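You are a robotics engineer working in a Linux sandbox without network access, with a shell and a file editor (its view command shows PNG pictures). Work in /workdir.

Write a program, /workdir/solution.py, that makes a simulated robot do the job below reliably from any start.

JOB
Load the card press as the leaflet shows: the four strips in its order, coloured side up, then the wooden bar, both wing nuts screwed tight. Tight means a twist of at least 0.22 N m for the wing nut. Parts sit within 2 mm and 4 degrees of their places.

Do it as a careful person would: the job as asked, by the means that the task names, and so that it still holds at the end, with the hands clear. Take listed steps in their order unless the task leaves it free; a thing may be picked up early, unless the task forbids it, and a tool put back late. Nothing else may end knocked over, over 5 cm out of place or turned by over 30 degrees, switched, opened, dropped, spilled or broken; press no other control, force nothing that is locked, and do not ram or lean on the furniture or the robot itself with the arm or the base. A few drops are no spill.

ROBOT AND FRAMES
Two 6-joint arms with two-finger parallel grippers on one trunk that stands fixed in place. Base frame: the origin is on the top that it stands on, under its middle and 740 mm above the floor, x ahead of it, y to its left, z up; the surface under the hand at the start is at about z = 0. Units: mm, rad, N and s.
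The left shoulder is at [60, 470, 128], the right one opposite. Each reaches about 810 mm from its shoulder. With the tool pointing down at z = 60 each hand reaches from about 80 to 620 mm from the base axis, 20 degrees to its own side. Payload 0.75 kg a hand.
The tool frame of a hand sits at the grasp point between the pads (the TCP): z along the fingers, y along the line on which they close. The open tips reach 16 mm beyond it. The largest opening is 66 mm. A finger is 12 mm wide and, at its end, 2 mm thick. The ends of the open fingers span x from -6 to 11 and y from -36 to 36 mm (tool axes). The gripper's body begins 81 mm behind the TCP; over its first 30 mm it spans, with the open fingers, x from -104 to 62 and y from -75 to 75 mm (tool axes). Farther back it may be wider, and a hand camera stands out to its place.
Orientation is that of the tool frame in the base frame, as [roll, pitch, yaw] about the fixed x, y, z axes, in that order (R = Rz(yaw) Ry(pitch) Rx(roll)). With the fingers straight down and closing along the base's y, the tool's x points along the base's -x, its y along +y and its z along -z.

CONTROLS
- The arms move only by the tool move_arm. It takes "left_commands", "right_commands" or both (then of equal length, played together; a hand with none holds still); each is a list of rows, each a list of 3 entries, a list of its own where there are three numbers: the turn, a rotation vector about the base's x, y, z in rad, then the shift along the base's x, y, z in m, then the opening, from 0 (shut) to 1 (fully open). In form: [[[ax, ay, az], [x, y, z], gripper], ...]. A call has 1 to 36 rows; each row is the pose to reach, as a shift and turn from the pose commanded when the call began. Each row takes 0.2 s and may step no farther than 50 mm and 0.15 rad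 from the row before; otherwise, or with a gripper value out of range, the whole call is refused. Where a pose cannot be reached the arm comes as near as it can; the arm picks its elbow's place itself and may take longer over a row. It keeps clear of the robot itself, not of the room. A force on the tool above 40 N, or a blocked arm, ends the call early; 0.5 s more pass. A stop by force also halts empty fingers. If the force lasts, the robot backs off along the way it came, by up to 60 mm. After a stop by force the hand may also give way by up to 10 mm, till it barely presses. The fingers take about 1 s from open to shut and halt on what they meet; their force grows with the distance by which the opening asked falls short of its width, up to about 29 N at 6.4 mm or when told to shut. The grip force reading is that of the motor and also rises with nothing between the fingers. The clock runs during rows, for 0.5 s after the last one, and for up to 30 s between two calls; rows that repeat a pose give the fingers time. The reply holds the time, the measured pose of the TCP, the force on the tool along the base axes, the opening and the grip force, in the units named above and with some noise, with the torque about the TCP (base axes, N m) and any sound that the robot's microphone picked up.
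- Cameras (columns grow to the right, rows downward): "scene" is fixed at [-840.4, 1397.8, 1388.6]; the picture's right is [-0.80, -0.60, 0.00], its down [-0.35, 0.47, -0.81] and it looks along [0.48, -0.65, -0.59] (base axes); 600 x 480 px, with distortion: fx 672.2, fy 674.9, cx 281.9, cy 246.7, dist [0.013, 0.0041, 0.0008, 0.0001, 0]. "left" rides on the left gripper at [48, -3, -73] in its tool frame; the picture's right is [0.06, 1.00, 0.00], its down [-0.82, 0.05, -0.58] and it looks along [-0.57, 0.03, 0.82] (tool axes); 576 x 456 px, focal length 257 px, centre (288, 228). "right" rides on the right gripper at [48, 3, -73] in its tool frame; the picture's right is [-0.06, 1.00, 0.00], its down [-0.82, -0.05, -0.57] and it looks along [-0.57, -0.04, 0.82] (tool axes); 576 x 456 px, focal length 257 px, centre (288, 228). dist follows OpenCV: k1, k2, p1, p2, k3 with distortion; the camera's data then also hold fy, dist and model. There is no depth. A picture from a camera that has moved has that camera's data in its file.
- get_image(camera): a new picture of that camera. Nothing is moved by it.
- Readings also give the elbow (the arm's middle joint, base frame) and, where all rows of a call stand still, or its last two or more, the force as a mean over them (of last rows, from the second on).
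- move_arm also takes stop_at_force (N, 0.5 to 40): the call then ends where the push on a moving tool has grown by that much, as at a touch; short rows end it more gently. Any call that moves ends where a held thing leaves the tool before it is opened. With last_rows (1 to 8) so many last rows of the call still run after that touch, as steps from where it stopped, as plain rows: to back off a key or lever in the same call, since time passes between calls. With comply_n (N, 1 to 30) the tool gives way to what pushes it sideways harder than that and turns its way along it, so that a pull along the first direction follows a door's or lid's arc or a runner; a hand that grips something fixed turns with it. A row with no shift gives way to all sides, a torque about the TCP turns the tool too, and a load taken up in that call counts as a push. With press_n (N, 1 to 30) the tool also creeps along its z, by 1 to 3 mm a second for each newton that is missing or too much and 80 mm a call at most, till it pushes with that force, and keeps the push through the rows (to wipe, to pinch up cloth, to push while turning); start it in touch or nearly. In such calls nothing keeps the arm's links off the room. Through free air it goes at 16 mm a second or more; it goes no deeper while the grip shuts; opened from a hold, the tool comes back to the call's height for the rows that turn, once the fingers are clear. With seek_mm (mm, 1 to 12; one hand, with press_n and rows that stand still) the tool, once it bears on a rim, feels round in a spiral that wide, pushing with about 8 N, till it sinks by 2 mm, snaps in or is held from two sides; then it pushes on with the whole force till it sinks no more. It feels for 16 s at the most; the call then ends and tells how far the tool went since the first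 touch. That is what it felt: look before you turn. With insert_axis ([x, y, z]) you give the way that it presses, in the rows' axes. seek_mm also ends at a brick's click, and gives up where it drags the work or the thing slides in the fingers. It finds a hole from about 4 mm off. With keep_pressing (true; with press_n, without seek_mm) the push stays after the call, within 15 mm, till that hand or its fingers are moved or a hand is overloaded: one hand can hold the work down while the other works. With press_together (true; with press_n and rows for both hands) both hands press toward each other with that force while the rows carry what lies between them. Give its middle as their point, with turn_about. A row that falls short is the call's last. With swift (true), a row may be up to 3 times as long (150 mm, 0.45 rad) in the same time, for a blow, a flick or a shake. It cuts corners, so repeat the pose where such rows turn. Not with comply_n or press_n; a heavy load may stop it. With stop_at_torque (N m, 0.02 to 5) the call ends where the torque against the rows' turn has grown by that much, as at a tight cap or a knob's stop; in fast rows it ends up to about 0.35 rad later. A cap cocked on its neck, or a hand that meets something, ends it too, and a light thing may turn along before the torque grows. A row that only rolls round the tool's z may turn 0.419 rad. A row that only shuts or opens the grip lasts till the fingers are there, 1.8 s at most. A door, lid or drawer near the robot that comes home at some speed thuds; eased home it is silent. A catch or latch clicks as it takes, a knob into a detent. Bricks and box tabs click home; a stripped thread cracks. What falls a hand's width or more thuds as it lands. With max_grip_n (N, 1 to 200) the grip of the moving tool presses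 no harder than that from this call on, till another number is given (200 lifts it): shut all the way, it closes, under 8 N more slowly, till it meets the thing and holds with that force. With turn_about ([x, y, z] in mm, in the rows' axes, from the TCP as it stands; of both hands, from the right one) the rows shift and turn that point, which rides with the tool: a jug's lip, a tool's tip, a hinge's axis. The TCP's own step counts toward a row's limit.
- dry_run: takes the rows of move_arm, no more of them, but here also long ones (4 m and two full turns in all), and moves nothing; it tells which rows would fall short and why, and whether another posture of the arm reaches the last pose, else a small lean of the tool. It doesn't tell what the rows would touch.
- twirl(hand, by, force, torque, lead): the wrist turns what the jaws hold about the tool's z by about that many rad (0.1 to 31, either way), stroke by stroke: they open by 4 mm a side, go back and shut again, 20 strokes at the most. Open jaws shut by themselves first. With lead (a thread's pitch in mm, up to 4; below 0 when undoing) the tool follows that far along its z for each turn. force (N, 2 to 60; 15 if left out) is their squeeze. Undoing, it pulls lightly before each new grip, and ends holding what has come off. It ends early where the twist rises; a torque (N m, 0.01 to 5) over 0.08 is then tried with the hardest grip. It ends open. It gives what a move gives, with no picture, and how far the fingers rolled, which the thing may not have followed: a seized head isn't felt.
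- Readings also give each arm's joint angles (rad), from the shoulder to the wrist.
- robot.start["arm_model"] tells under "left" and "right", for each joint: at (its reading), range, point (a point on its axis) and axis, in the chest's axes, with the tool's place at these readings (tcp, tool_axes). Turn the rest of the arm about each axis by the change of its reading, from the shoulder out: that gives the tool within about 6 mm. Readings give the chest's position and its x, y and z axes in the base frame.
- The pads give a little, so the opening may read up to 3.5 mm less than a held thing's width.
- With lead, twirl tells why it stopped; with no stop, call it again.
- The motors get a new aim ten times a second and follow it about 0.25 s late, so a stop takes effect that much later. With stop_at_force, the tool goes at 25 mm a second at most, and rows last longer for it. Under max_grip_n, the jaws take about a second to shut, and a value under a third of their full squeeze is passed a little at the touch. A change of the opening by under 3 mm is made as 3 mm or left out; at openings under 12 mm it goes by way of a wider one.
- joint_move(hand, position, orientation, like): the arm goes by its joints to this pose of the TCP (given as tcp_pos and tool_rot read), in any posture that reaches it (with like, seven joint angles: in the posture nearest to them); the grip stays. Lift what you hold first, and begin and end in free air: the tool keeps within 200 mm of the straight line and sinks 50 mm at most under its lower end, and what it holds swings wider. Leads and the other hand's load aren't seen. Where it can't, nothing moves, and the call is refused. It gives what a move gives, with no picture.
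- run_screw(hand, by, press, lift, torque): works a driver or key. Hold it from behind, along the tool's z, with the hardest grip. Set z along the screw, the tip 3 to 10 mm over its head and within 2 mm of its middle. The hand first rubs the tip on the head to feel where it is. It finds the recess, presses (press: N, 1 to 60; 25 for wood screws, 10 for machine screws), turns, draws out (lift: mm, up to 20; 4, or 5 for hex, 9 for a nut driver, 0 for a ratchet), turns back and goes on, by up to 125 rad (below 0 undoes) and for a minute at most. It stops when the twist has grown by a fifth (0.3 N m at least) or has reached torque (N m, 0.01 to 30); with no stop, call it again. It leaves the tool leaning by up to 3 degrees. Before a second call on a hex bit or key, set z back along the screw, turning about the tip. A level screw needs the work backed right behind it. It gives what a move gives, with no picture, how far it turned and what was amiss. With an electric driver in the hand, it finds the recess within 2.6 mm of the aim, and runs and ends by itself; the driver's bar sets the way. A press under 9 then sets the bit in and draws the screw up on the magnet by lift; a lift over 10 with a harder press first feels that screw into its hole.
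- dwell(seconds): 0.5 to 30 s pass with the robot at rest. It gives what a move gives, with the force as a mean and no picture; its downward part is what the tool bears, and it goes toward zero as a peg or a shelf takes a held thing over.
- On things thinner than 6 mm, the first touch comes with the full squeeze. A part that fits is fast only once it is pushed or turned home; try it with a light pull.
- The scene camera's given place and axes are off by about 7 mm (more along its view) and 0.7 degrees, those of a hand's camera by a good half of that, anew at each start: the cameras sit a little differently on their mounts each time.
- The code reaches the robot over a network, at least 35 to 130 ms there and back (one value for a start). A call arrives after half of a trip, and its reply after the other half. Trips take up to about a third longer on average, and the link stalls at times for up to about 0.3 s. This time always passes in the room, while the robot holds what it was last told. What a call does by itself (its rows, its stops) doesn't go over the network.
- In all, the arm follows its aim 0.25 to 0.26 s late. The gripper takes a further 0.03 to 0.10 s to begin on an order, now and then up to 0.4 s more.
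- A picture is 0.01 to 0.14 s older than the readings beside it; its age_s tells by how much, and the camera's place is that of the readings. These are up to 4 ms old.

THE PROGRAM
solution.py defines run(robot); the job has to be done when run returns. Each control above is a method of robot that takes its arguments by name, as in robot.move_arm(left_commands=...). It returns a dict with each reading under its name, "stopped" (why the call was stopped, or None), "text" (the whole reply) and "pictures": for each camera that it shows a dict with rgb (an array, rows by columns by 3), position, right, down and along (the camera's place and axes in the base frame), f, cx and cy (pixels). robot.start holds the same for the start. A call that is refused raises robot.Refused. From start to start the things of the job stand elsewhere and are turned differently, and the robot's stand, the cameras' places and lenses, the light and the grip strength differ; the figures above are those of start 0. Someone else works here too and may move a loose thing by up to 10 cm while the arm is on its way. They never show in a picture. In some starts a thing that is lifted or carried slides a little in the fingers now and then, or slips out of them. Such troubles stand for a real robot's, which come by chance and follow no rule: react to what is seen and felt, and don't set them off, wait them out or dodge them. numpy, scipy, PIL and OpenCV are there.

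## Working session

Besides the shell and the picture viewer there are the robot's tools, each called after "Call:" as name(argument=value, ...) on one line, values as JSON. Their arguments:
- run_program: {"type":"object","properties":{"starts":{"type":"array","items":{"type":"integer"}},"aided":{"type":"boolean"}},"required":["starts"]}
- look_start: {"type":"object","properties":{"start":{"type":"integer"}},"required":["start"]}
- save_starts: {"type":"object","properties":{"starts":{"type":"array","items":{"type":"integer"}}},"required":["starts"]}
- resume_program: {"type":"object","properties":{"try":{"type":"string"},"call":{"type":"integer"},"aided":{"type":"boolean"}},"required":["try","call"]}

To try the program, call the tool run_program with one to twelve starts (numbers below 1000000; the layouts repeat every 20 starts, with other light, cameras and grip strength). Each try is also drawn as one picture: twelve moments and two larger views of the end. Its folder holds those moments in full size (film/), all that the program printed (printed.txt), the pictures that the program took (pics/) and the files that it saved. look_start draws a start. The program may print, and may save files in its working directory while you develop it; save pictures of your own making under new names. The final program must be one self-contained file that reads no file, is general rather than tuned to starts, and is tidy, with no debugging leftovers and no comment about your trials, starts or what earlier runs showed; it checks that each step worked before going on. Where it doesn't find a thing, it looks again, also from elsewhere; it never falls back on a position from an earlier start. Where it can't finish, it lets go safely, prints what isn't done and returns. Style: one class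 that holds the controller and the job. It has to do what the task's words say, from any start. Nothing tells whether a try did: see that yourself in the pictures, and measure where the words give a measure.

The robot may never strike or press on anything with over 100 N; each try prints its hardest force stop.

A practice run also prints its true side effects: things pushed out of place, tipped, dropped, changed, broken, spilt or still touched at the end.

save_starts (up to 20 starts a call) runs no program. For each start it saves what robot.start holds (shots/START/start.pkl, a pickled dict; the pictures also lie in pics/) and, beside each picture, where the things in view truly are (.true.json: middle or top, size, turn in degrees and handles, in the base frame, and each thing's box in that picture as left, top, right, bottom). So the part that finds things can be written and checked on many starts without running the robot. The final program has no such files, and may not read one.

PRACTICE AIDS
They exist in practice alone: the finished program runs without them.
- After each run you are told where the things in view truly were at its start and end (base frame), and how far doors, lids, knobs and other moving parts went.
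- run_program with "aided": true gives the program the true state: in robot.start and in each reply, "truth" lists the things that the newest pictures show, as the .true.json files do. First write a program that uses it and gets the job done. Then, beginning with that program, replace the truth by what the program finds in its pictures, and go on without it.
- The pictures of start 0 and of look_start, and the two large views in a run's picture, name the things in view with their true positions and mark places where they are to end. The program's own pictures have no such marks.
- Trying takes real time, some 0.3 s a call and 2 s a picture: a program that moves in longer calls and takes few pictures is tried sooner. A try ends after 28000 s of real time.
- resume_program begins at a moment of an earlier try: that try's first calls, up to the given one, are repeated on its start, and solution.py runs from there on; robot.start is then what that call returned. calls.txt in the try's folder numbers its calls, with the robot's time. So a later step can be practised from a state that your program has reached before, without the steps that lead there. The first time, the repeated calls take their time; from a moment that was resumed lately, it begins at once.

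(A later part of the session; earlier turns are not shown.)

```bash
cd /workdir; cat src/d_edges.py src/e_slab.py src/g_page.py
```

```text
def finger_mask(view):
    """Non-zero where the hand's own fingers are in the picture."""
    mask = np.zeros(view.rgb.shape[:2], np.uint8)
    for side in (-1, 1):
        corners = (FINGER + [0, view.opening / 2, 0]) * [1, side, 1]
        pixels = np.round(project(view, carry(view.tool, corners))).astype(np.int32)
        cv2.fillConvexPoly(mask, cv2.convexHull(pixels), 1)
    return cv2.dilate(mask, np.ones((7, 7), np.uint8))


def slab_corners(size):
    return np.array(list(product((-0.5, 0.5), repeat=3))) * size


def slab_outline(size, holes=True):
    """Points on the rim of a slab's top face and of its holes, with their ways out of the face."""
    width, length, thickness = size / 2
    points, outward = [], []
    for side in (-1, 1):
        for y in np.linspace(3 - length, length - 3, 60):
            points.append([side * width, y, thickness])
            outward.append(side * X)
        for x in np.linspace(3 - width, width - 3, 20):
            points.append([x, side * length, thickness])
            outward.append(side * Y)
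    for side in (-1, 1):
        for angle in np.linspace(0, 2 * np.pi, 24 * holes, endpoint=False):
            way = np.array([np.cos(angle), np.sin(angle), 0])
            points.append(side * STUD_Y * Y + thickness * Z + HOLE_RADIUS * way)
            outward.append(-way)
    return np.array(points), np.array(outward)


def edge_misses(view, pose, outline, reach):
    """How far, in pixels, the picture's edges lie outside an outline; the slope of that
    with the outline's pose; and which points were in sight and which found an edge."""
    points, outward = carry(pose, outline[0]), outline[1] @ pose[:3, :3].T
    pixels = project(view, points)
    tangents = unit(project(view, points + 0.1 * np.cross(pose[:3, 2], outward)) - pixels)
    normals = tangents[:, ::-1] * [1, -1]
    normals *= np.sign(((project(view, points + 0.1 * outward) - pixels) * normals).sum(1))[:, None]
    steps = np.arange(-reach - 2.5, reach + 2.6, 0.5)
    track = pixels[:, None] + steps[:, None] * normals[:, None]
    in_sight = (((track > 1) & (track < 2 * view.centre - 1)).all((1, 2))
                & ~sample(view.fingers, track).any(1))
    colours = np.mean([sample(view.tones, track + aside * tangents[:, None]) for aside in (-1, 0, 1)], 0)
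    change = np.linalg.norm(colours[:, 4:] - colours[:, :-4], axis=2)
    foreign = np.linalg.norm(colours[:, :-6] - colours[:, :3].mean(1, keepdims=True), axis=2)
    below, peak, above = change[:, :-2], change[:, 1:-1], change[:, 2:]
    places = steps[3:-3] + 0.25 * (above - below) / np.maximum(2 * peak - above - below, 1e-6)
    scores = ((peak >= below) & (peak > above) & (peak > 0.07)) * np.minimum(peak, 0.3) * np.exp(
        -0.5 * (steps[3:-3] / reach) ** 2 - np.maximum(foreign - 0.35 * peak, 0) / 0.15)
    best = scores.argmax(1)
    each = np.arange(len(best))
    pull = np.stack([((project(view, points + 0.1 * axis) - pixels) * normals).sum(1) / 0.1
                     for axis in np.eye(3)], 1)
    slope = np.c_[np.cross(points - pose[:3, 3], pull), pull]
    found = in_sight & (scores[each, best] > 0.01)
    return np.where(found, places[each, best], 0), slope, in_sight, found


def fit_outline(views, outline, start, doubt, reaches=(9, 9, 6, 4, 3, 2, 2)):
    """The pose at which an outline meets the pictures' edges; and for each picture and
    point, whether it is in sight and how many pixels it lies from an edge."""
    pose, prior = start, np.linalg.inv(doubt)
    for reach in reaches:
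        miss, slope, in_sight, found = map(np.concatenate, zip(
            *[edge_misses(view, pose, outline, reach) for view in views]))
        step = np.zeros(6)
        for width in (reach / 2, reach / 3, reach / 4):
            weights = found / (1 + ((miss - slope @ step) / width) ** 2) ** 2 / (1 + width ** 2)
            step = np.linalg.solve(slope.T @ (slope * weights[:, None]) + prior,
                                   slope.T @ (weights * miss) - prior @ offset(start, pose))
        pose = nudged(pose, step)
    gaps = np.where(found, np.abs(miss - slope @ step), np.inf)
    return pose, in_sight.reshape(len(views), -1), gaps.reshape(len(views), -1)

def plan_view(view, image, height, step):
    """The image as it lies on a level, a row for each x; which of it is in sight; its corner."""
    corner = np.round(view.pose[:3, 3] + [0, 0, height - view.pose[2, 3]]) - [360, 360, 0]
    lattice = np.mgrid[0:720:step, 0:720:step, 0:1].reshape(3, -1).T + corner
    side = int(np.sqrt(len(lattice)))
    pixels = project(view, lattice).reshape(side, side, 2)
    steep = unit(lattice - view.pose[:3, 3])[:, 2].reshape(side, side) < -0.45
    clear = cv2.erode(1 - view.fingers, np.ones((3, 3), np.uint8), borderValue=0)
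    return sample(image, pixels), steep & (sample(clear, pixels) > 0), corner


def board_colour(view, near=None):
    """The colour of the board in this picture, or of its part near a place; it stands for the light."""
    spots = np.mgrid[-160:125:10, -340:345:10, 8:9].reshape(3, -1).T
    pixels = project(view, spots)
    colours = sample(view.rgb, pixels).astype(float)
    grey = ((np.ptp(colours, axis=1) < 0.3 * colours.max(1)) & (sample(view.fingers, pixels) == 0)
            & (unit(spots - view.pose[:3, 3])[:, 2] < -0.3))
    colours = colours[grey]
    if near is not None:
        colours = colours[np.argsort(np.linalg.norm(spots[grey] - near, axis=1))[:350]]
    return np.percentile(colours, 50, axis=0) if len(colours) > 20 else np.array([115.0, 118, 128])


def likeness(colours, ground, name):
    """From 0 to 1: how well colours pass for a named one, given the board's colour."""
    red, green, blue = np.moveaxis((colours + 5.0) / (ground + 5.0), -1, 0)
    level = (red + green + blue) / 3
    reddish, yellowish = (red - green) / level, (green - blue) / level
    hue = np.hypot(reddish, yellowish)
    margins = {
        "red": [(reddish - yellowish - 0.45) / 0.3],
        "blue": [(-reddish - yellowish - 0.45) / 0.3],
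        "white": [(level - 1.1) / 0.3, (0.4 - hue) / 0.15],
        "black": [(0.85 - level) / 0.25, (0.5 - hue) / 0.2],
        "wood": [(yellowish - 0.15) / 0.15, (reddish - 0.1) / 0.15, (0.75 - reddish + yellowish) / 0.2],
    }[name]
    return np.clip(np.min(margins, axis=0), 0, 1)


def face_likeness(view, pose, part):
    """How much of a slab's top face shows the part's colour."""
    face = np.mgrid[-15:16:10, -65:66:10, 0:1].reshape(3, -1).T + Z * part.size[2] / 2
    pixels = project(view, carry(pose, face))
    seen = ((pixels > 0) & (pixels < 2 * view.centre)).all(1) & (sample(view.fingers, pixels) == 0)
    if seen.sum() < 10:
        return 0.0
    return likeness(sample(view.rgb, pixels[seen]), board_colour(view, pose[:3, 3]), part.colour).mean()


def slab_guesses(view, part, height, step=2):
    """Level poses at which the part's colour fills its outline and edges run along it."""
    smooth = cv2.medianBlur(view.rgb, 5)
    plan, seen, corner = plan_view(view, smooth, height, step)
    tones = cv2.GaussianBlur(np.log(plan.astype(np.float32) + 40), (0, 0), 0.8)
    seen = cv2.erode(seen.astype(np.uint8), np.ones((5, 5), np.uint8)).astype(np.float32)
    x, y = np.indices(seen.shape) * step + corner[:2, None, None]
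    free = (x < BOARD_X[1] + 15) & ((np.abs(x) > 40) | (np.abs(y) > 115))
    colour = likeness(plan, board_colour(view), part.colour).astype(np.float32) * seen * free
    gradient = [cv2.Sobel(tones, -1, *order, scale=1 / 8) * seen[..., None] for order in ((0, 1), (1, 0))]
    width, length = np.round(part.size[:2] / step / 2).astype(int)
    middle, guesses = (len(plan) - 1) / 2, []
    for yaw in np.radians(np.arange(0, 180, 3.0)):
        cos, sin = np.cos(yaw), np.sin(yaw)
        across, along = (np.minimum(np.linalg.norm(a * gradient[0] + b * gradient[1], axis=2) / 0.06, 1)
                         for a, b in ((cos, sin), (-sin, cos)))
        spin = cv2.getRotationMatrix2D((middle, middle), -np.degrees(yaw), 1)
        layers = cv2.warpAffine(np.dstack([across - along, colour]).astype(np.float32), spin, plan.shape[:2])
        sides = cv2.blur(layers[..., 0], (2 * length + 1, 1))
        ends = cv2.blur(-layers[..., 0], (1, 2 * width + 1))
        sides = np.roll(sides, width, 0), np.roll(sides, -width, 0)
        scores = (cv2.blur(layers[..., 1], (2 * length + 1, 2 * width + 1))
                  * (np.minimum(*sides) + 0.5 * sum(sides)
                     + 0.4 * (np.roll(ends, length, 1) + np.roll(ends, -length, 1))))
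        for _ in range(2):
            _, score, _, spot = cv2.minMaxLoc(scores)
            cv2.circle(scores, spot, 12, 0, -1)
            column, row = cv2.invertAffineTransform(spin) @ [*spot, 1]
            guesses.append((score, yaw, corner + [row * step, column * step, -part.size[2] / 2]))
    kept = []
    for score, yaw, place in sorted(guesses, key=lambda guess: -guess[0]):
        if score > 0.15 and all(np.linalg.norm(place - other[:3, 3]) > 8 for other in kept):
            kept.append(frame(turn(yaw * Z), place))
    return kept[:6]


def colour_fill(views, fills, part, rotations, places):
    """For many poses, how far the part's colour fills its silhouettes and ends at their rims."""
    length, lanes = part.size[1] / 2, (-0.7, 0, 0.7)
    along, share, margin, weights = np.array(
        [(y, lane, 0, 1 / 36) for y in np.linspace(6 - length, length - 6, 12) for lane in lanes]
        + [(y, side, 5 * side, -1 / 32) for y in np.linspace(6 - length, length - 6, 12) for side in (-1, 1)]
        + [(side * (length + 8), lane, 0, -1 / 24) for side in (-1, 1) for lane in lanes]).T
    axes, total = rotations[:, :, 1], 0
    for view, fill in zip(views, fills):
        rays = places - view.pose[:3, 3]
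        across = unit(np.cross(rays, axes))
        half = np.abs(np.einsum("nij,ni->nj", rotations, across)) @ part.size / 2
        points = (places[:, None] + along[:, None] * axes[:, None]
                  + (share * half[:, None] + margin)[..., None] * across[:, None])
        facing = ((rays * rotations[:, :, 2]).sum(1) < 0) | (part.colour == "wood")
        total = total + sample(fill, project(view, points)) @ weights * np.minimum(half / 12, 1) * facing
    return total / len(views)


def buried(places, stack_top):
    """Whether slabs with their middles at these places would lie inside the press."""
    return (np.abs(places) < [22, 130, stack_top - 0.5]).all(-1)


def leaning_guesses(views, part, stack_top):
    """Poses of any slant on the board that suit the part's colour, bred from random ones."""
    def rotations(states):
        return Rotation.from_euler("yxz", states[:, :3]).as_matrix()

    def scores(states):
        return colour_fill(views, fills, part, rotations(states), states[:, 3:]) - buried(states[:, 3:], stack_top)

    fills = [cv2.GaussianBlur((likeness(cv2.medianBlur(view.rgb, 5), board_colour(view), part.colour) - 0.5)
                              .astype(np.float32) * (view.fingers == 0), (0, 0), 2) for view in views]
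    dice = np.random.default_rng()
    low, high = np.array([(-1.3, -0.6, -1.7, -170, -320, 9), (1.3, 0.6, 1.7, 130, 320, 85)])
    states = dice.uniform(low, high, (20000, 6))
    states = states[np.argsort(-scores(states))[:96]]
    for stage, scale in enumerate(np.geomspace(1, 0.08, 30)):
        steps = dice.normal(size=(len(states), 24, 6)) * [0.4, 0.12, 0.12, 10, 10, 8] * scale
        brood = np.clip(states[:, None] + steps * (np.arange(24) > 0)[:, None], low, high)
        merits = scores(brood.reshape(-1, 6)).reshape(-1, 24)
        states = brood[np.arange(len(brood)), merits.argmax(1)][np.argsort(-merits.max(1))[:96 - 2 * stage]]
    kept = []
    for state in states:
        if all((np.abs(state - other) > [0.25, 0.1, 0.1, 8, 8, 8]).any() for other in kept):
            kept.append(state)
    return [frame(rotations(state[None])[0], state[3:]) for state in kept[:8]]


def fit_slab(views, part, start, doubt, least=110):
    """The part's pose near a guess, and how well each picture bears it out, from 0 to 1.

    With fewer points of the outline in sight than least, the rest count as missed. The holes
    count unless the part lies on its side or the studs may fill them."""
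    on_studs = np.abs(start[:2, 3]).max() < 6 and start[2, 3] - part.size[2] / 2 < STUD_TOP - 1
    holes = part.size[0] > part.size[2] and not on_studs
    pose, in_sight, gaps = fit_outline(views, slab_outline(part.size, holes), start, doubt)
    hole_seen = not holes or (gaps[:, -48:] < 2).reshape(-1, 2, 24).sum(2).max(1) >= 12
    return pose, hole_seen * (gaps < 1).sum(1) / np.maximum(in_sight.sum(1), least)


def spot_slab(views, part, stack_top, guesses=()):
    """The evidence that the pictures show the part, and its pose there; or zero and None."""
    def weigh(guess):
        seen = [view for view in views if face_likeness(view, guess, part) > 0.15]
        if not seen:
            return 0.0, None
        pose, shares = fit_slab(seen, part, guess, spread(5, 5), 170)
        shares *= [min(1.0, 0.4 + 0.7 * face_likeness(view, pose, part)) for view in seen]
        if shares.max() < 0.6 or pose[0, 3] > BOARD_X[1] or buried(pose[:3, 3], stack_top):
            return 0.0, None
        return (shares ** 3).sum(), pose

    guesses = [*guesses] + [guess for height in (max(part.size[2], 18) + 3, part.size[2] + BOARD_TOP)
                            for view in views for guess in slab_guesses(view, part, height)]
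    best = max(map(weigh, guesses), key=itemgetter(0), default=(0.0, None))
    slid = [best[1] @ frame(place=slide * Y) for slide in (-30, -20, -10, 10, 20, 30) if best[0]]
    return max([best, *map(weigh, slid)], key=itemgetter(0))

def page_frame(x, y, yaw):
    """A leaning page: origin in the middle of its foot, x to the reader's right, y up the page."""
    return frame(turn((yaw - np.pi / 2) * Z) @ turn(PAGE_SLOPE * X), [x, y, PAGE_FOOT])


def find_page(views):
    """The leaflet's pose behind the board, from the white of its foot on the wooden table, or None."""
    half = PAGE_WIDTH / 2
    pairs = [([x, -10, 0], [x, 4, 0]) for x in np.linspace(10 - half, half - 10, 8)]
    pairs += [([side * (half + 4), y, 0], [side * (half - 4), y, 0]) for side in (-1, 1) for y in (8, 20, 32, 44)]
    places = np.mgrid[BOARD_X[1]:BOARD_X[1] + 150:3, -260:260:3, 0:1].reshape(3, -1).T
    warm = [cv2.GaussianBlur(warmth(view.rgb), (0, 0), 1) for view in views]
    best, best_score = None, 0.55
    for yaw in np.radians(np.arange(-9, 9.1, 1.5)):
        points = places[:, None, None] + carry(page_frame(0, 0, yaw), pairs)
        total, count = 0, 0.5
        for view, image in zip(views, warm):
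            pixels = project(view, points)
            values, seen = sample(image, pixels), sample(1 - view.fingers, pixels).all(2)
            total, count = total + seen * np.tanh((values[..., 0] - values[..., 1]) / 0.08), count + seen
        scores = (total / count).mean(1)
        if scores.max() > best_score:
            best, best_score = page_frame(*places[scores.argmax(), :2], yaw), scores.max()
    return best


def read_order(views, page):
    """The strips' colours in the leaflet's order, or None while a step is hidden or unclear."""
    stroke = np.linspace(-24, 24, 17)[:, None] * [1, -0.2, 0]
    order = []
    for step in STEPS:
        inks = []
        for view in views:
            pixels = project(view, carry(page, [step + stroke, step + stroke + [-6, 16, 0]]))
            ink, paper = sample(view.rgb, pixels)[:, sample(1 - view.fingers, pixels).all(0)]
            inks.extend(ink / (paper + 1.0))
        if len(inks) < 10:
            return None
        misses = {name: np.linalg.norm(np.median(inks, axis=0) - ink) for name, ink in INKS.items()}
        order.append(min(misses, key=misses.get) if min(misses.values()) < 0.3 else None)
    return order if set(order) == set(INKS) else None
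```

```bash
cd /workdir; cat src/n_slab.py src/f_nut.py
```

```text
    # ------------------------------------------------------------ strips and bar

    def locate_slab(self, part):
        """The pose of a loose part: from the first overviews, else from one place after another."""
        if not part.sought:
            part.sought = True
            evidence, pose = spot_slab(self.left.overviews + self.right.overviews, part, self.stack_top)
            if evidence:
                return pose
        # A bar on its side is sought as a narrow, tall one.
        shapes = [part] + [SimpleNamespace(**{**vars(part), "size": BAR[::-1]})] * (part.size is BAR)
        arms = sorted(self.arms, key=lambda arm: arm.parked)
        for spots, arm in product((OVERVIEWS + SURVEY[:4], NUT_VIEWS + SURVEY[1:]), arms):
            views, finds = list(self.overview(arm, spots)), []
            for shape in shapes:
                guesses = leaning_guesses(views, shape, self.stack_top) + [self.seat(arm, shape, self.stack_top)]
                finds.append((*spot_slab(views, shape, self.stack_top, guesses), shape))
            evidence, pose, shape = max(finds, key=itemgetter(0))
            if evidence:
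                return pose if shape is part else pose @ frame(turn(np.copysign(np.pi / 2, pose[2, 0]) * Y))
        raise RuntimeError(f"{part.name} was not found")

    def seat(self, arm, part, bottom):
        """The part's pose on the studs at a height, its -y end on the arm's side."""
        return self.press @ frame(turn(np.pi * (arm.side > 0) * Z), (bottom + part.size[2] / 2) * Z)

    def slab_holds(self, part, pose):
        """The tool's poses across the part's width, in its frame, at which the fingers have room;
        with the opening, how far the ground keeps them from their full depth, and a cost."""
        depth = min(part.size[2] + 2.0, 12.0)
        for aside, lean, opening in product((40, 55, 25, 70, 10), (-0.1, -0.2, -0.3, -0.4, -0.5, 0.1),
                                            (FULL_OPENING, part.size[0] + 9)):
            hold = withdrawn(downward([0, -aside, part.size[2] / 2 - depth], np.pi / 2, lean), FINGER_TIP)
            raised = max(0.0, self.too_low(pose @ hold, part.size[0]) / pose[2, 2])
            hold = shifted(hold, raised * Z)
            early = max(0.0, self.too_low(pose @ hold, opening))
            if depth - raised > 1.2 and early < 4:
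                cost = (abs(aside - 40) / 12 + 3 * abs(lean) + 2 * (lean > 0) + (opening < FULL_OPENING) + early
                        + 8 * (raised / depth) ** 2)
                yield hold, opening, raised, cost

    def plan_slab_grip(self, part, lying):
        """An arm, the part's pose with the held end as its -y end, and the hold on it."""
        plans, least = [], np.inf
        for pose in (lying, lying @ frame(turn(np.pi * Z))):
            for *hold, cost in sorted(self.slab_holds(part, pose), key=itemgetter(-1)):
                for arm in self.arms if cost < least + 4 else []:
                    tools = [pose @ hold[0], pose @ shifted(hold[0], 80 * Z),
                             self.seat(arm, part, STUD_TOP + 20) @ hold[0]]
                    total = cost + self.awkwardness(arm, tools, HAND[:-4]) + 3 * (arm.side * pose[1, 3] < 0)
                    least = min(least, total)
                    if np.isfinite(total):
                        plans.append((total, arm, pose, hold, tools))
        for _, arm, pose, hold, tools in sorted(plans, key=itemgetter(0))[:12]:
            if self.allowed(arm, tools[1::-1]):
                return arm, pose, hold
        return None

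    def pick_slab(self, part, arm, pose, hold, opening, raised):
        """Grips a part by its long edges and lifts it. Returns its pose in the tool's frame."""
        def tool(above):
            return pose @ shifted(hold, above * Z)

        self.take_turn(arm)
        self.come_down(arm, tool(80))
        views = [self.look(arm)]
        pose, shares = fit_slab(views, part, pose, spread(3, 5))
        if shares[-1] > 0.6:
            self.settle(arm, tool(25), 2.0, 2)
            views.append(self.look(arm))
            pose, shares = fit_slab(views, part, pose, spread(2, 3))
        if shares[-1] <= 0.6:
            raise RuntimeError(f"{part.name} is not where it was seen")
        if opening < FULL_OPENING:
            self.set_grip(arm, opening)
        if raised > 1:
            self.settle(arm, tool(7), 1.0, 3)
            self.play(arm, self.shaken(self.line(arm, tool(-1.2), 1.5)))
        else:
            self.settle(arm, tool(0), 1.3, 3)
        self.set_grip(arm, 0, part.squeeze)
        if abs(arm.opening - part.size[0]) > 4.5:
            self.release(arm, FULL_OPENING)
            raise RuntimeError(f"{part.name} was missed")
        arm.source = self.pose(arm)
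        return inverse(arm.source) @ pose

    def face_holds(self, part, pose):
        """The tool's poses astride the upper edge of a part whose x points downhill; with the
        opening, the tool's pose in the part's frame once the fingers are shut, and a cost."""
        for aside, depth, skew, side in product((0, -40, 40, -75, 75, -87, 87), (14, 9, 5), (0, 0.3, 0.6), (1, -1)):
            edge = frame(place=[-part.size[0] / 2, aside, 0])
            astride = frame(np.c_[side * Y, side * Z, X], (depth - FINGER_TIP) * X)
            slant = depth * np.tan(skew)
            tool, opening = pose @ edge @ frame(turn(skew * Y), slant / 2 * Z) @ astride, part.size[2] + slant + 13
            if tool[2, 2] < -0.65 and max(self.too_low(tool, opening), self.too_low(tool, 0)) < 0:
                yield tool, opening, edge @ astride, abs(aside) / part.squeeze ** 0.5 / 20 + 20 / depth + 3 * skew

    def plan_laying(self, arm, part, hold):
        """The tool's pose from which a part held by its faces falls flat onto a free lane of the
        board, or None."""
        slope = frame(turn(LAYING_SLOPE * Y)) @ frame(place=part.size * [-0.5, 0, 0.5])
        tools, costs = [], []
        for (lane, cost), y, yaw in product(LANES, (0, -35, 35), (0, np.pi)):
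            middle = frame(turn(yaw * Z), [lane, y, BOARD_TOP + 4])
            tools.append(middle @ frame(place=part.size[0] / 2 * X) @ slope @ hold)
            costs.append(cost + abs(y) / 50)
        return self.easiest(arm, tools, np.array(costs))

    def lay_slab(self, part, pose):
        """Takes a leaning part by its faces and lays it flat. Returns whether there was a way to."""
        pose = pose @ frame(turn(np.pi * (pose[2, 0] > 0) * Z))
        plans = [(cost + self.awkwardness(arm, [withdrawn(hold[0], 45), hold[0]], HAND[:-4]), arm, *hold)
                 for *hold, cost in self.face_holds(part, pose) for arm in self.arms]
        for cost, arm, tool, opening, hold in sorted(plans, key=itemgetter(0))[:16]:
            if np.isfinite(cost) and self.allowed(arm, [withdrawn(tool, 45), tool]):
                laying = self.plan_laying(arm, part, hold)
                if laying is not None:
                    break
        else:
            return False
        self.take_turn(arm)
        self.set_grip(arm, opening)
        self.come_down(arm, withdrawn(tool, 45))
        self.settle(arm, withdrawn(tool, 20), 1.5, 2)
        self.settle(arm, tool, 1.5, 2)
        self.set_grip(arm, 0, 25)
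        arm.source = self.pose(arm)
        self.come_down(arm, shifted(laying, 25 * Z))
        self.settle(arm, laying, 2.0, 2)
        self.release(arm, 12)
        self.glide(arm, withdrawn(laying, 35), 4.0)
        return True

    def push_slab(self, part, pose):
        """Pushes a part along its length with the shut fingers, to where there is more room."""
        plans = []
        for way, aside in product((pose[:3, 1], -pose[:3, 1]), (0, -12, 12)):
            end = carry(pose, aside * X) - way * part.size[1] / 2
            tips = end + np.outer(np.linspace(-14, 45, 7), unit(way * [1, 1, 0]))
            tips[:, 2] = max(ground_under(tips, self.stack_top, 7).max() + 1.5, end[2] - 8)
            body = carry(pose, np.outer([-90, -45, 0, 45, 90], Y)) + 45 * way
            cost = (abs(aside) / 12 + max(0, tips[0, 2] - end[2]) * 3 + 5 * (~on_board(body)).mean()
                    - (pose[:3, 3] @ way) / 50)
            for arm, yaw in product(self.arms, np.arange(8) * np.pi / 4):
                tools = [withdrawn(downward(tip, yaw), FINGER_TIP) for tip in tips[[0, -1]]]
                plans.append((cost + self.awkwardness(arm, tools, HAND[:-4]), arm, *tools))
        for cost, arm, start, end in sorted(plans, key=itemgetter(0))[:12]:
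            if np.isfinite(cost) and self.allowed(arm, [shifted(start, 30 * Z), start, end]):
                self.take_turn(arm)
                self.set_grip(arm, 0, 10)
                self.come_down(arm, shifted(start, 30 * Z))
                self.settle(arm, start, 1.5, 3)
                self.play(arm, self.shaken(self.line(arm, end, 2.5), 0.7, 3), stop_at_force=12)
                self.glide(arm, nudged(end, np.r_[0, 0, 0, 0.1 * offset(end, start)[3:]]))
                return
        raise RuntimeError(f"{part.name} is out of reach")

    def lift_slab(self, arm, part, grip):
        """Raises a held part till all of it is above the studs. Returns its pose in the tool's frame."""
        for _ in range(3):
            short = STUD_TOP + 18 - carry(self.pose(arm) @ grip, slab_corners(part.size))[:, 2].min()
            if short < 10:
                break
            self.rise(arm, self.pose(arm)[2, 3] + short)
            grip = self.held_slab(arm, part, grip)
        return grip

    def held_slab(self, arm, part, grip):
        """The part's pose in the tool's frame as the camera sees it now."""
        view = self.look(arm)
        if abs(arm.opening - part.size[0]) > 4.5:
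            raise RuntimeError(f"{part.name} slipped out of the fingers")
        tips = frame(place=(FINGER_TIP - 3) * Z)
        for pivot, slide in ((0, 0), (0.08, 0), (-0.08, 0), (0, 6), (0, -6), (0.18, 0), (-0.18, 0),
                             (0.3, 0), (-0.3, 0)):
            guess = view.tool @ tips @ frame(turn(pivot * Y), slide * X) @ inverse(tips) @ grip
            pose, shares = fit_slab([view], part, guess, spread(3, 3))
            if shares[0] > 0.7:
                return inverse(view.tool) @ pose
        raise RuntimeError(f"{part.name} lies askew in the fingers")

    def on_studs(self, part, pose, below):
        """Whether both holes are round their studs, with the underside lower than a height."""
        holes = carry(inverse(self.press) @ pose, [[0, y, -part.size[2] / 2] for y in (-STUD_Y, STUD_Y)])
        misses = np.hypot(holes[:, 0], np.abs(holes[:, 1]) - STUD_Y)
        return misses.max() < 2.5 and holes[:, 2].max() < below

    def thread_slab(self, arm, part, grip):
        """Lowers a held part over both studs and lets go of it just above the stack."""
        def holding(bottom):
            return self.seat(arm, part, bottom) @ inverse(grip)

        def sunk(below):
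            return self.on_studs(part, self.pose(arm) @ grip, below)

        self.go(arm, holding(STUD_TOP + 18))
        for radius in SEARCH_RADII:
            grip = self.held_slab(arm, part, grip)
            self.feel_down(arm, holding(STUD_TOP), radius, 10)
            grip = self.held_slab(arm, part, grip)
            if sunk(STUD_TOP - 3):
                break
            self.glide(arm, shifted(self.pose(arm), (STUD_TOP + 22 - (self.pose(arm) @ grip)[2, 3]) * Z), 5.0)
        else:
            raise RuntimeError(f"{part.name} would not go over the studs")
        arm.source = None
        for _ in range(3):
            self.play(arm, self.shaken(self.line(arm, holding(self.stack_top + 2.5), 2.0), fade=6))
            grip = self.held_slab(arm, part, grip)
            if sunk(self.stack_top + 7):
                break
        self.release(arm, 14)
        self.glide(arm, shifted(self.pose(arm), 35 * Z))

    def stacked(self, arm, part):
        """Whether the hand's camera sees the part lie on the stack."""
        pose, shares = fit_slab([self.look(arm)], part, self.seat(arm, part, self.stack_top), spread(1, 2))
        return shares[0] > 0.6 and self.on_studs(part, pose, self.stack_top + 2.5)

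    def load_slab(self, part):
        pose = self.locate_slab(part)
        if not self.on_studs(part, pose, self.stack_top + 2.5):
            plan = self.plan_slab_grip(part, pose) if pose[2, 2] > 0.6 else None
            if plan is None:
                if not self.lay_slab(part, pose):
                    self.push_slab(part, pose)
                raise RuntimeError(f"{part.name} had to be moved to where the fingers get round it")
            arm, pose, hold = plan
            grip = self.pick_slab(part, arm, pose, *hold)
            self.thread_slab(arm, part, self.lift_slab(arm, part, grip))
            if not self.stacked(arm, part):
                raise RuntimeError(f"{part.name} does not lie on the stack")
        self.stack_top += part.size[2]

def nut_solids():
    """The corners of a wing nut's boss and wings: x along the span, z up the bore from the base."""
    ring = BOSS_RADIUS * np.exp(2j * np.pi * np.arange(20) / 20)
    boss = np.array([[spot.real, spot.imag, z] for spot in ring for z in (0, BOSS_HEIGHT)])
    wing = np.array([[x, y, z] for x, z in WING for y in (-1.5, 1.5)])
    return [boss, wing, wing * [-1, 1, 1]]


def resting_nut(spot, yaw, tilt, roll):
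    """A nut with its middle over a spot, its bore tipped toward yaw, let down till it touches."""
    rotation = turn((yaw + np.pi / 2) * Z) @ turn(tilt * X) @ turn(roll * Z)
    place = np.r_[spot[:2], 0] - rotation @ NUT_MIDDLE
    corners = carry(frame(rotation, place), np.concatenate(nut_solids()))
    ground = np.minimum(ground_under(corners), ground_under(spot) + 10)
    return frame(rotation, place + (ground - corners[:, 2]).max() * Z)


def nut_silhouette(view, pose, solids, spacing):
    """Points on a nut's silhouette, their pixels and the silhouette's outward normals there."""
    hulls, pieces = [], []
    for solid in solids:
        corners = carry(pose, solid)
        pixels = project(view, corners)
        order = cv2.convexHull(pixels.astype(np.float32), returnPoints=False)[:, 0]
        corners, pixels = corners[order], pixels[order]
        sides = np.roll(pixels, -1, 0) - pixels
        normals = unit(sides[:, ::-1] * [1, -1])
        ends = np.r_[0, np.cumsum(np.linalg.norm(sides, axis=1))]
        marks = np.arange(spacing / 2, ends[-1], spacing)
        side = np.searchsorted(ends, marks) - 1
        share = ((marks - ends[side]) / np.diff(ends)[side])[:, None]
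        hulls.append((normals, (normals * pixels).sum(1)))
        pieces.append(np.c_[corners[side] + share * (np.roll(corners, -1, 0) - corners)[side],
                            pixels[side] + share * sides[side], normals[side]])
    for own, piece in enumerate(pieces):
        free = [(piece[:, 3:5] @ normals.T - limits).max(1) > 0
                for other, (normals, limits) in enumerate(hulls) if other != own]
        pieces[own] = piece[np.all(free, 0)]
    rim = np.concatenate(pieces)
    return rim[:, :3], rim[:, 3:5], rim[:, 5:]


def edge_maps(view, slack):
    """For twelve directions, how clear an edge with that normal is near each pixel."""
    tones = cv2.GaussianBlur(np.log(cv2.medianBlur(view.rgb, 3).astype(np.float32) + 30), (0, 0), 0.9)
    gx, gy = (cv2.Sobel(tones, -1, *order, scale=1 / 8) for order in ((1, 0), (0, 1)))
    xx, xy, yy = (gx * gx).sum(2), (gx * gy).sum(2), (gy * gy).sum(2)
    size, normal = np.sqrt(xx + yy), np.arctan2(2 * xy, xx - yy)
    clarity = size ** 2 / (size ** 2 + 0.06 ** 2) * (view.fingers == 0)
    kernel = cv2.getStructuringElement(cv2.MORPH_ELLIPSE, (2 * slack + 1, 2 * slack + 1))
    maps = [clarity * np.exp(2.5 * (np.cos(normal - angle) - 1)) for angle in np.arange(12) * np.pi / 6]
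    return np.array([cv2.dilate(layer.astype(np.float32), kernel) for layer in maps])


def edge_support(maps, pixels, normals):
    """The mean clarity of the edges under a silhouette; pixels may have leading axes."""
    layers = np.round(np.arctan2(normals[:, 1], normals[:, 0]) / np.pi * 12).astype(int) % 12
    spots = np.clip(np.round(pixels).astype(int), 0, np.array(maps.shape[:0:-1]) - 1)
    return maps[layers, spots[..., 1], spots[..., 0]].mean(-1)


def nut_guesses(views, spot, radius, count):
    """The likeliest resting poses of a nut near a spot, with their scores."""
    solids = nut_solids()
    shifts = np.mgrid[-radius:radius + 0.1:1.5, -radius:radius + 0.1:1.5, 0:1].reshape(3, -1).T
    middle = np.r_[spot[:2], ground_under(spot) + 6]
    scales = [view.focal / np.linalg.norm(middle - view.pose[:3, 3]) for view in views]
    maps = [edge_maps(view, int(scale > 1.1)) for view, scale in zip(views, scales)]
    moves = [(project(view, middle + shifts) - project(view, middle))[:, None] for view in views]
    guesses = []
    for tilt, roll in NUT_ATTITUDES:
        for yaw in np.radians(np.arange(0, 360 if tilt % 180 else 180, 10)):
            pose = resting_nut(spot, yaw, np.radians(tilt), np.radians(roll))
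            scores = 0
            for view, layers, move, scale in zip(views, maps, moves, scales):
                _, pixels, normals = nut_silhouette(view, pose, solids, 2 * scale)
                scores = scores + edge_support(layers, pixels + move, normals) / len(views)
            guesses.append((scores.max(), shifted(pose, shifts[scores.argmax()])))
    return sorted(guesses, key=lambda guess: -guess[0])[:count]


def refine_nut(views, maps, start, resting=True):
    """Draws a nut's silhouettes onto the pictures' edges. Returns a score and the pose."""
    solids, pose, prior = nut_solids(), start @ frame(place=NUT_MIDDLE), np.linalg.inv(spread(8, 2))
    start, solids = pose, [solid - NUT_MIDDLE for solid in solids]
    for reach in (4, 4, 3, 3, 2, 2, 1.5):
        normal, pull, scores = prior.copy(), -prior @ offset(start, pose), []
        steps = np.arange(-reach, reach + 0.1, 0.5)
        for view, layers in zip(views, maps):
            points, pixels, normals = nut_silhouette(view, pose, solids, 2.0)
            scores.append(edge_support(layers, pixels, normals))
            track = pixels[:, None] + steps[:, None] * normals[:, None]
            across = normals[:, None]
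            change = np.linalg.norm(sample(view.tones, track + across) - sample(view.tones, track - across), axis=2)
            likely = change / (change + 0.3) * np.exp(-0.5 * (steps / reach / 1.5) ** 2)
            miss, peak = steps[likely.argmax(1)], likely.max(1)
            weights = peak ** 2 / (1 + (2 * miss / reach) ** 2) * (sample(view.fingers, pixels) == 0)
            slope = np.stack([((project(view, points + 0.1 * axis) - pixels) * normals).sum(1) / 0.1
                              for axis in np.eye(3)], 1)
            slope = np.c_[np.cross(points - pose[:3, 3], slope), slope]
            normal += slope.T @ (slope * weights[:, None])
            pull += slope.T @ (weights * miss)
        if resting:
            corners = carry(pose, np.concatenate(solids))
            gaps = corners[:, 2] - np.minimum(ground_under(corners), pose[2, 3] + 3)
            slope = np.r_[np.cross(corners[gaps.argmin()] - pose[:3, 3], Z), Z]
            normal += 30 * np.outer(slope, slope)
            pull -= 30 * slope * gaps.min()
        pose = nudged(pose, np.linalg.solve(normal, pull))
    return np.mean(scores), pose @ frame(place=-NUT_MIDDLE)


def fit_nut(views, spot, radius=7.5):
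    """The score and pose of the nut that near pictures show at about a spot."""
    maps = [edge_maps(view, 0) for view in views]
    return max((refine_nut(views, maps, pose) for _, pose in nut_guesses(views, spot, radius, 12)),
               key=itemgetter(0))


def fit_threaded_nut(views, foot):
    """The score and pose of a nut on a stud that leaves the stack at foot."""
    solids, maps = nut_solids(), [edge_maps(view, 1) for view in views]
    shifts = np.mgrid[-1:2, -1:2, -1:10].reshape(3, -1).T
    moves = [(project(view, foot + NUT_MIDDLE + shifts) - project(view, foot + NUT_MIDDLE))[:, None] for view in views]
    guesses = []
    for span in np.radians(np.arange(0, 180, 4)):
        pose, scores = frame(turn(span * Z), foot), 0
        for view, layers, move in zip(views, maps, moves):
            _, pixels, normals = nut_silhouette(view, pose, solids, 3.0)
            scores = scores + edge_support(layers, pixels + move, normals)
        guesses.append((scores.max(), shifted(pose, shifts[scores.argmax()])))
    return refine_nut(views, [edge_maps(view, 0) for view in views], max(guesses, key=itemgetter(0))[1], False)


def nut_spots(view):
    """Places on the table or the bar round which the picture has edges of all directions, and how clear."""
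    maps = edge_maps(view, 0).transpose(1, 2, 0)
    quarters = np.ascontiguousarray(maps.reshape(*maps.shape[:2], 4, 3).mean(3))
    for level in (BOARD_TOP, BAR_TOP):
        plan, seen, corner = plan_view(view, quarters, level + 5, 2)
        busy = np.sort(cv2.GaussianBlur(plan * seen[..., None], (0, 0), 5), axis=2)[..., :2].mean(2)
        busy -= cv2.GaussianBlur(busy, (0, 0), 14)
        for peak in np.argwhere((busy == ndimage.maximum_filter(busy, 15)) & (busy > 0.045) & seen):
            spot = corner + np.r_[2 * peak, 0]
            if abs(ground_under(spot) - level) <= 10:
                yield busy[tuple(peak)], spot


def boss_grips(nut):
    """The two tool poses that take a lying nut by the faces of its boss, from above."""
    up = np.sign(nut[2, 1]) * nut[:3, 1]
    tips = carry(nut, BOSS_HEIGHT / 2 * Z) + BOSS_GRIP * up
    return [frame(np.c_[np.cross(side * nut[:3, 2], -up), side * nut[:3, 2], -up], tips + FINGER_TIP * up)
            for side in (1, -1)]


def upright_grips(nut):
    """The two tool poses that take a standing nut across its boss."""
    span = np.arctan2(nut[1, 0], nut[0, 0])
    return [downward(nut[:3, 3] + (FINGER_TIP + 1.5) * Z, span + half) for half in (0, np.pi)]


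def tipping_pose(spot, heading, side):
    """The tool's pose when a nut held by its faces meets a spot with its base's far edge."""
    ahead = turn(heading * Z) @ X
    along = ahead * np.sin(TIPPING) - Z * np.cos(TIPPING)
    bore = ahead * np.cos(TIPPING) + Z * np.sin(TIPPING)
    place = spot + BOSS_RADIUS * ahead + BOSS_HEIGHT / 2 * bore - (BOSS_RADIUS + BOSS_GRIP + FINGER_TIP) * along
    return frame(np.c_[np.cross(side * bore, along), side * bore, along], place)
```

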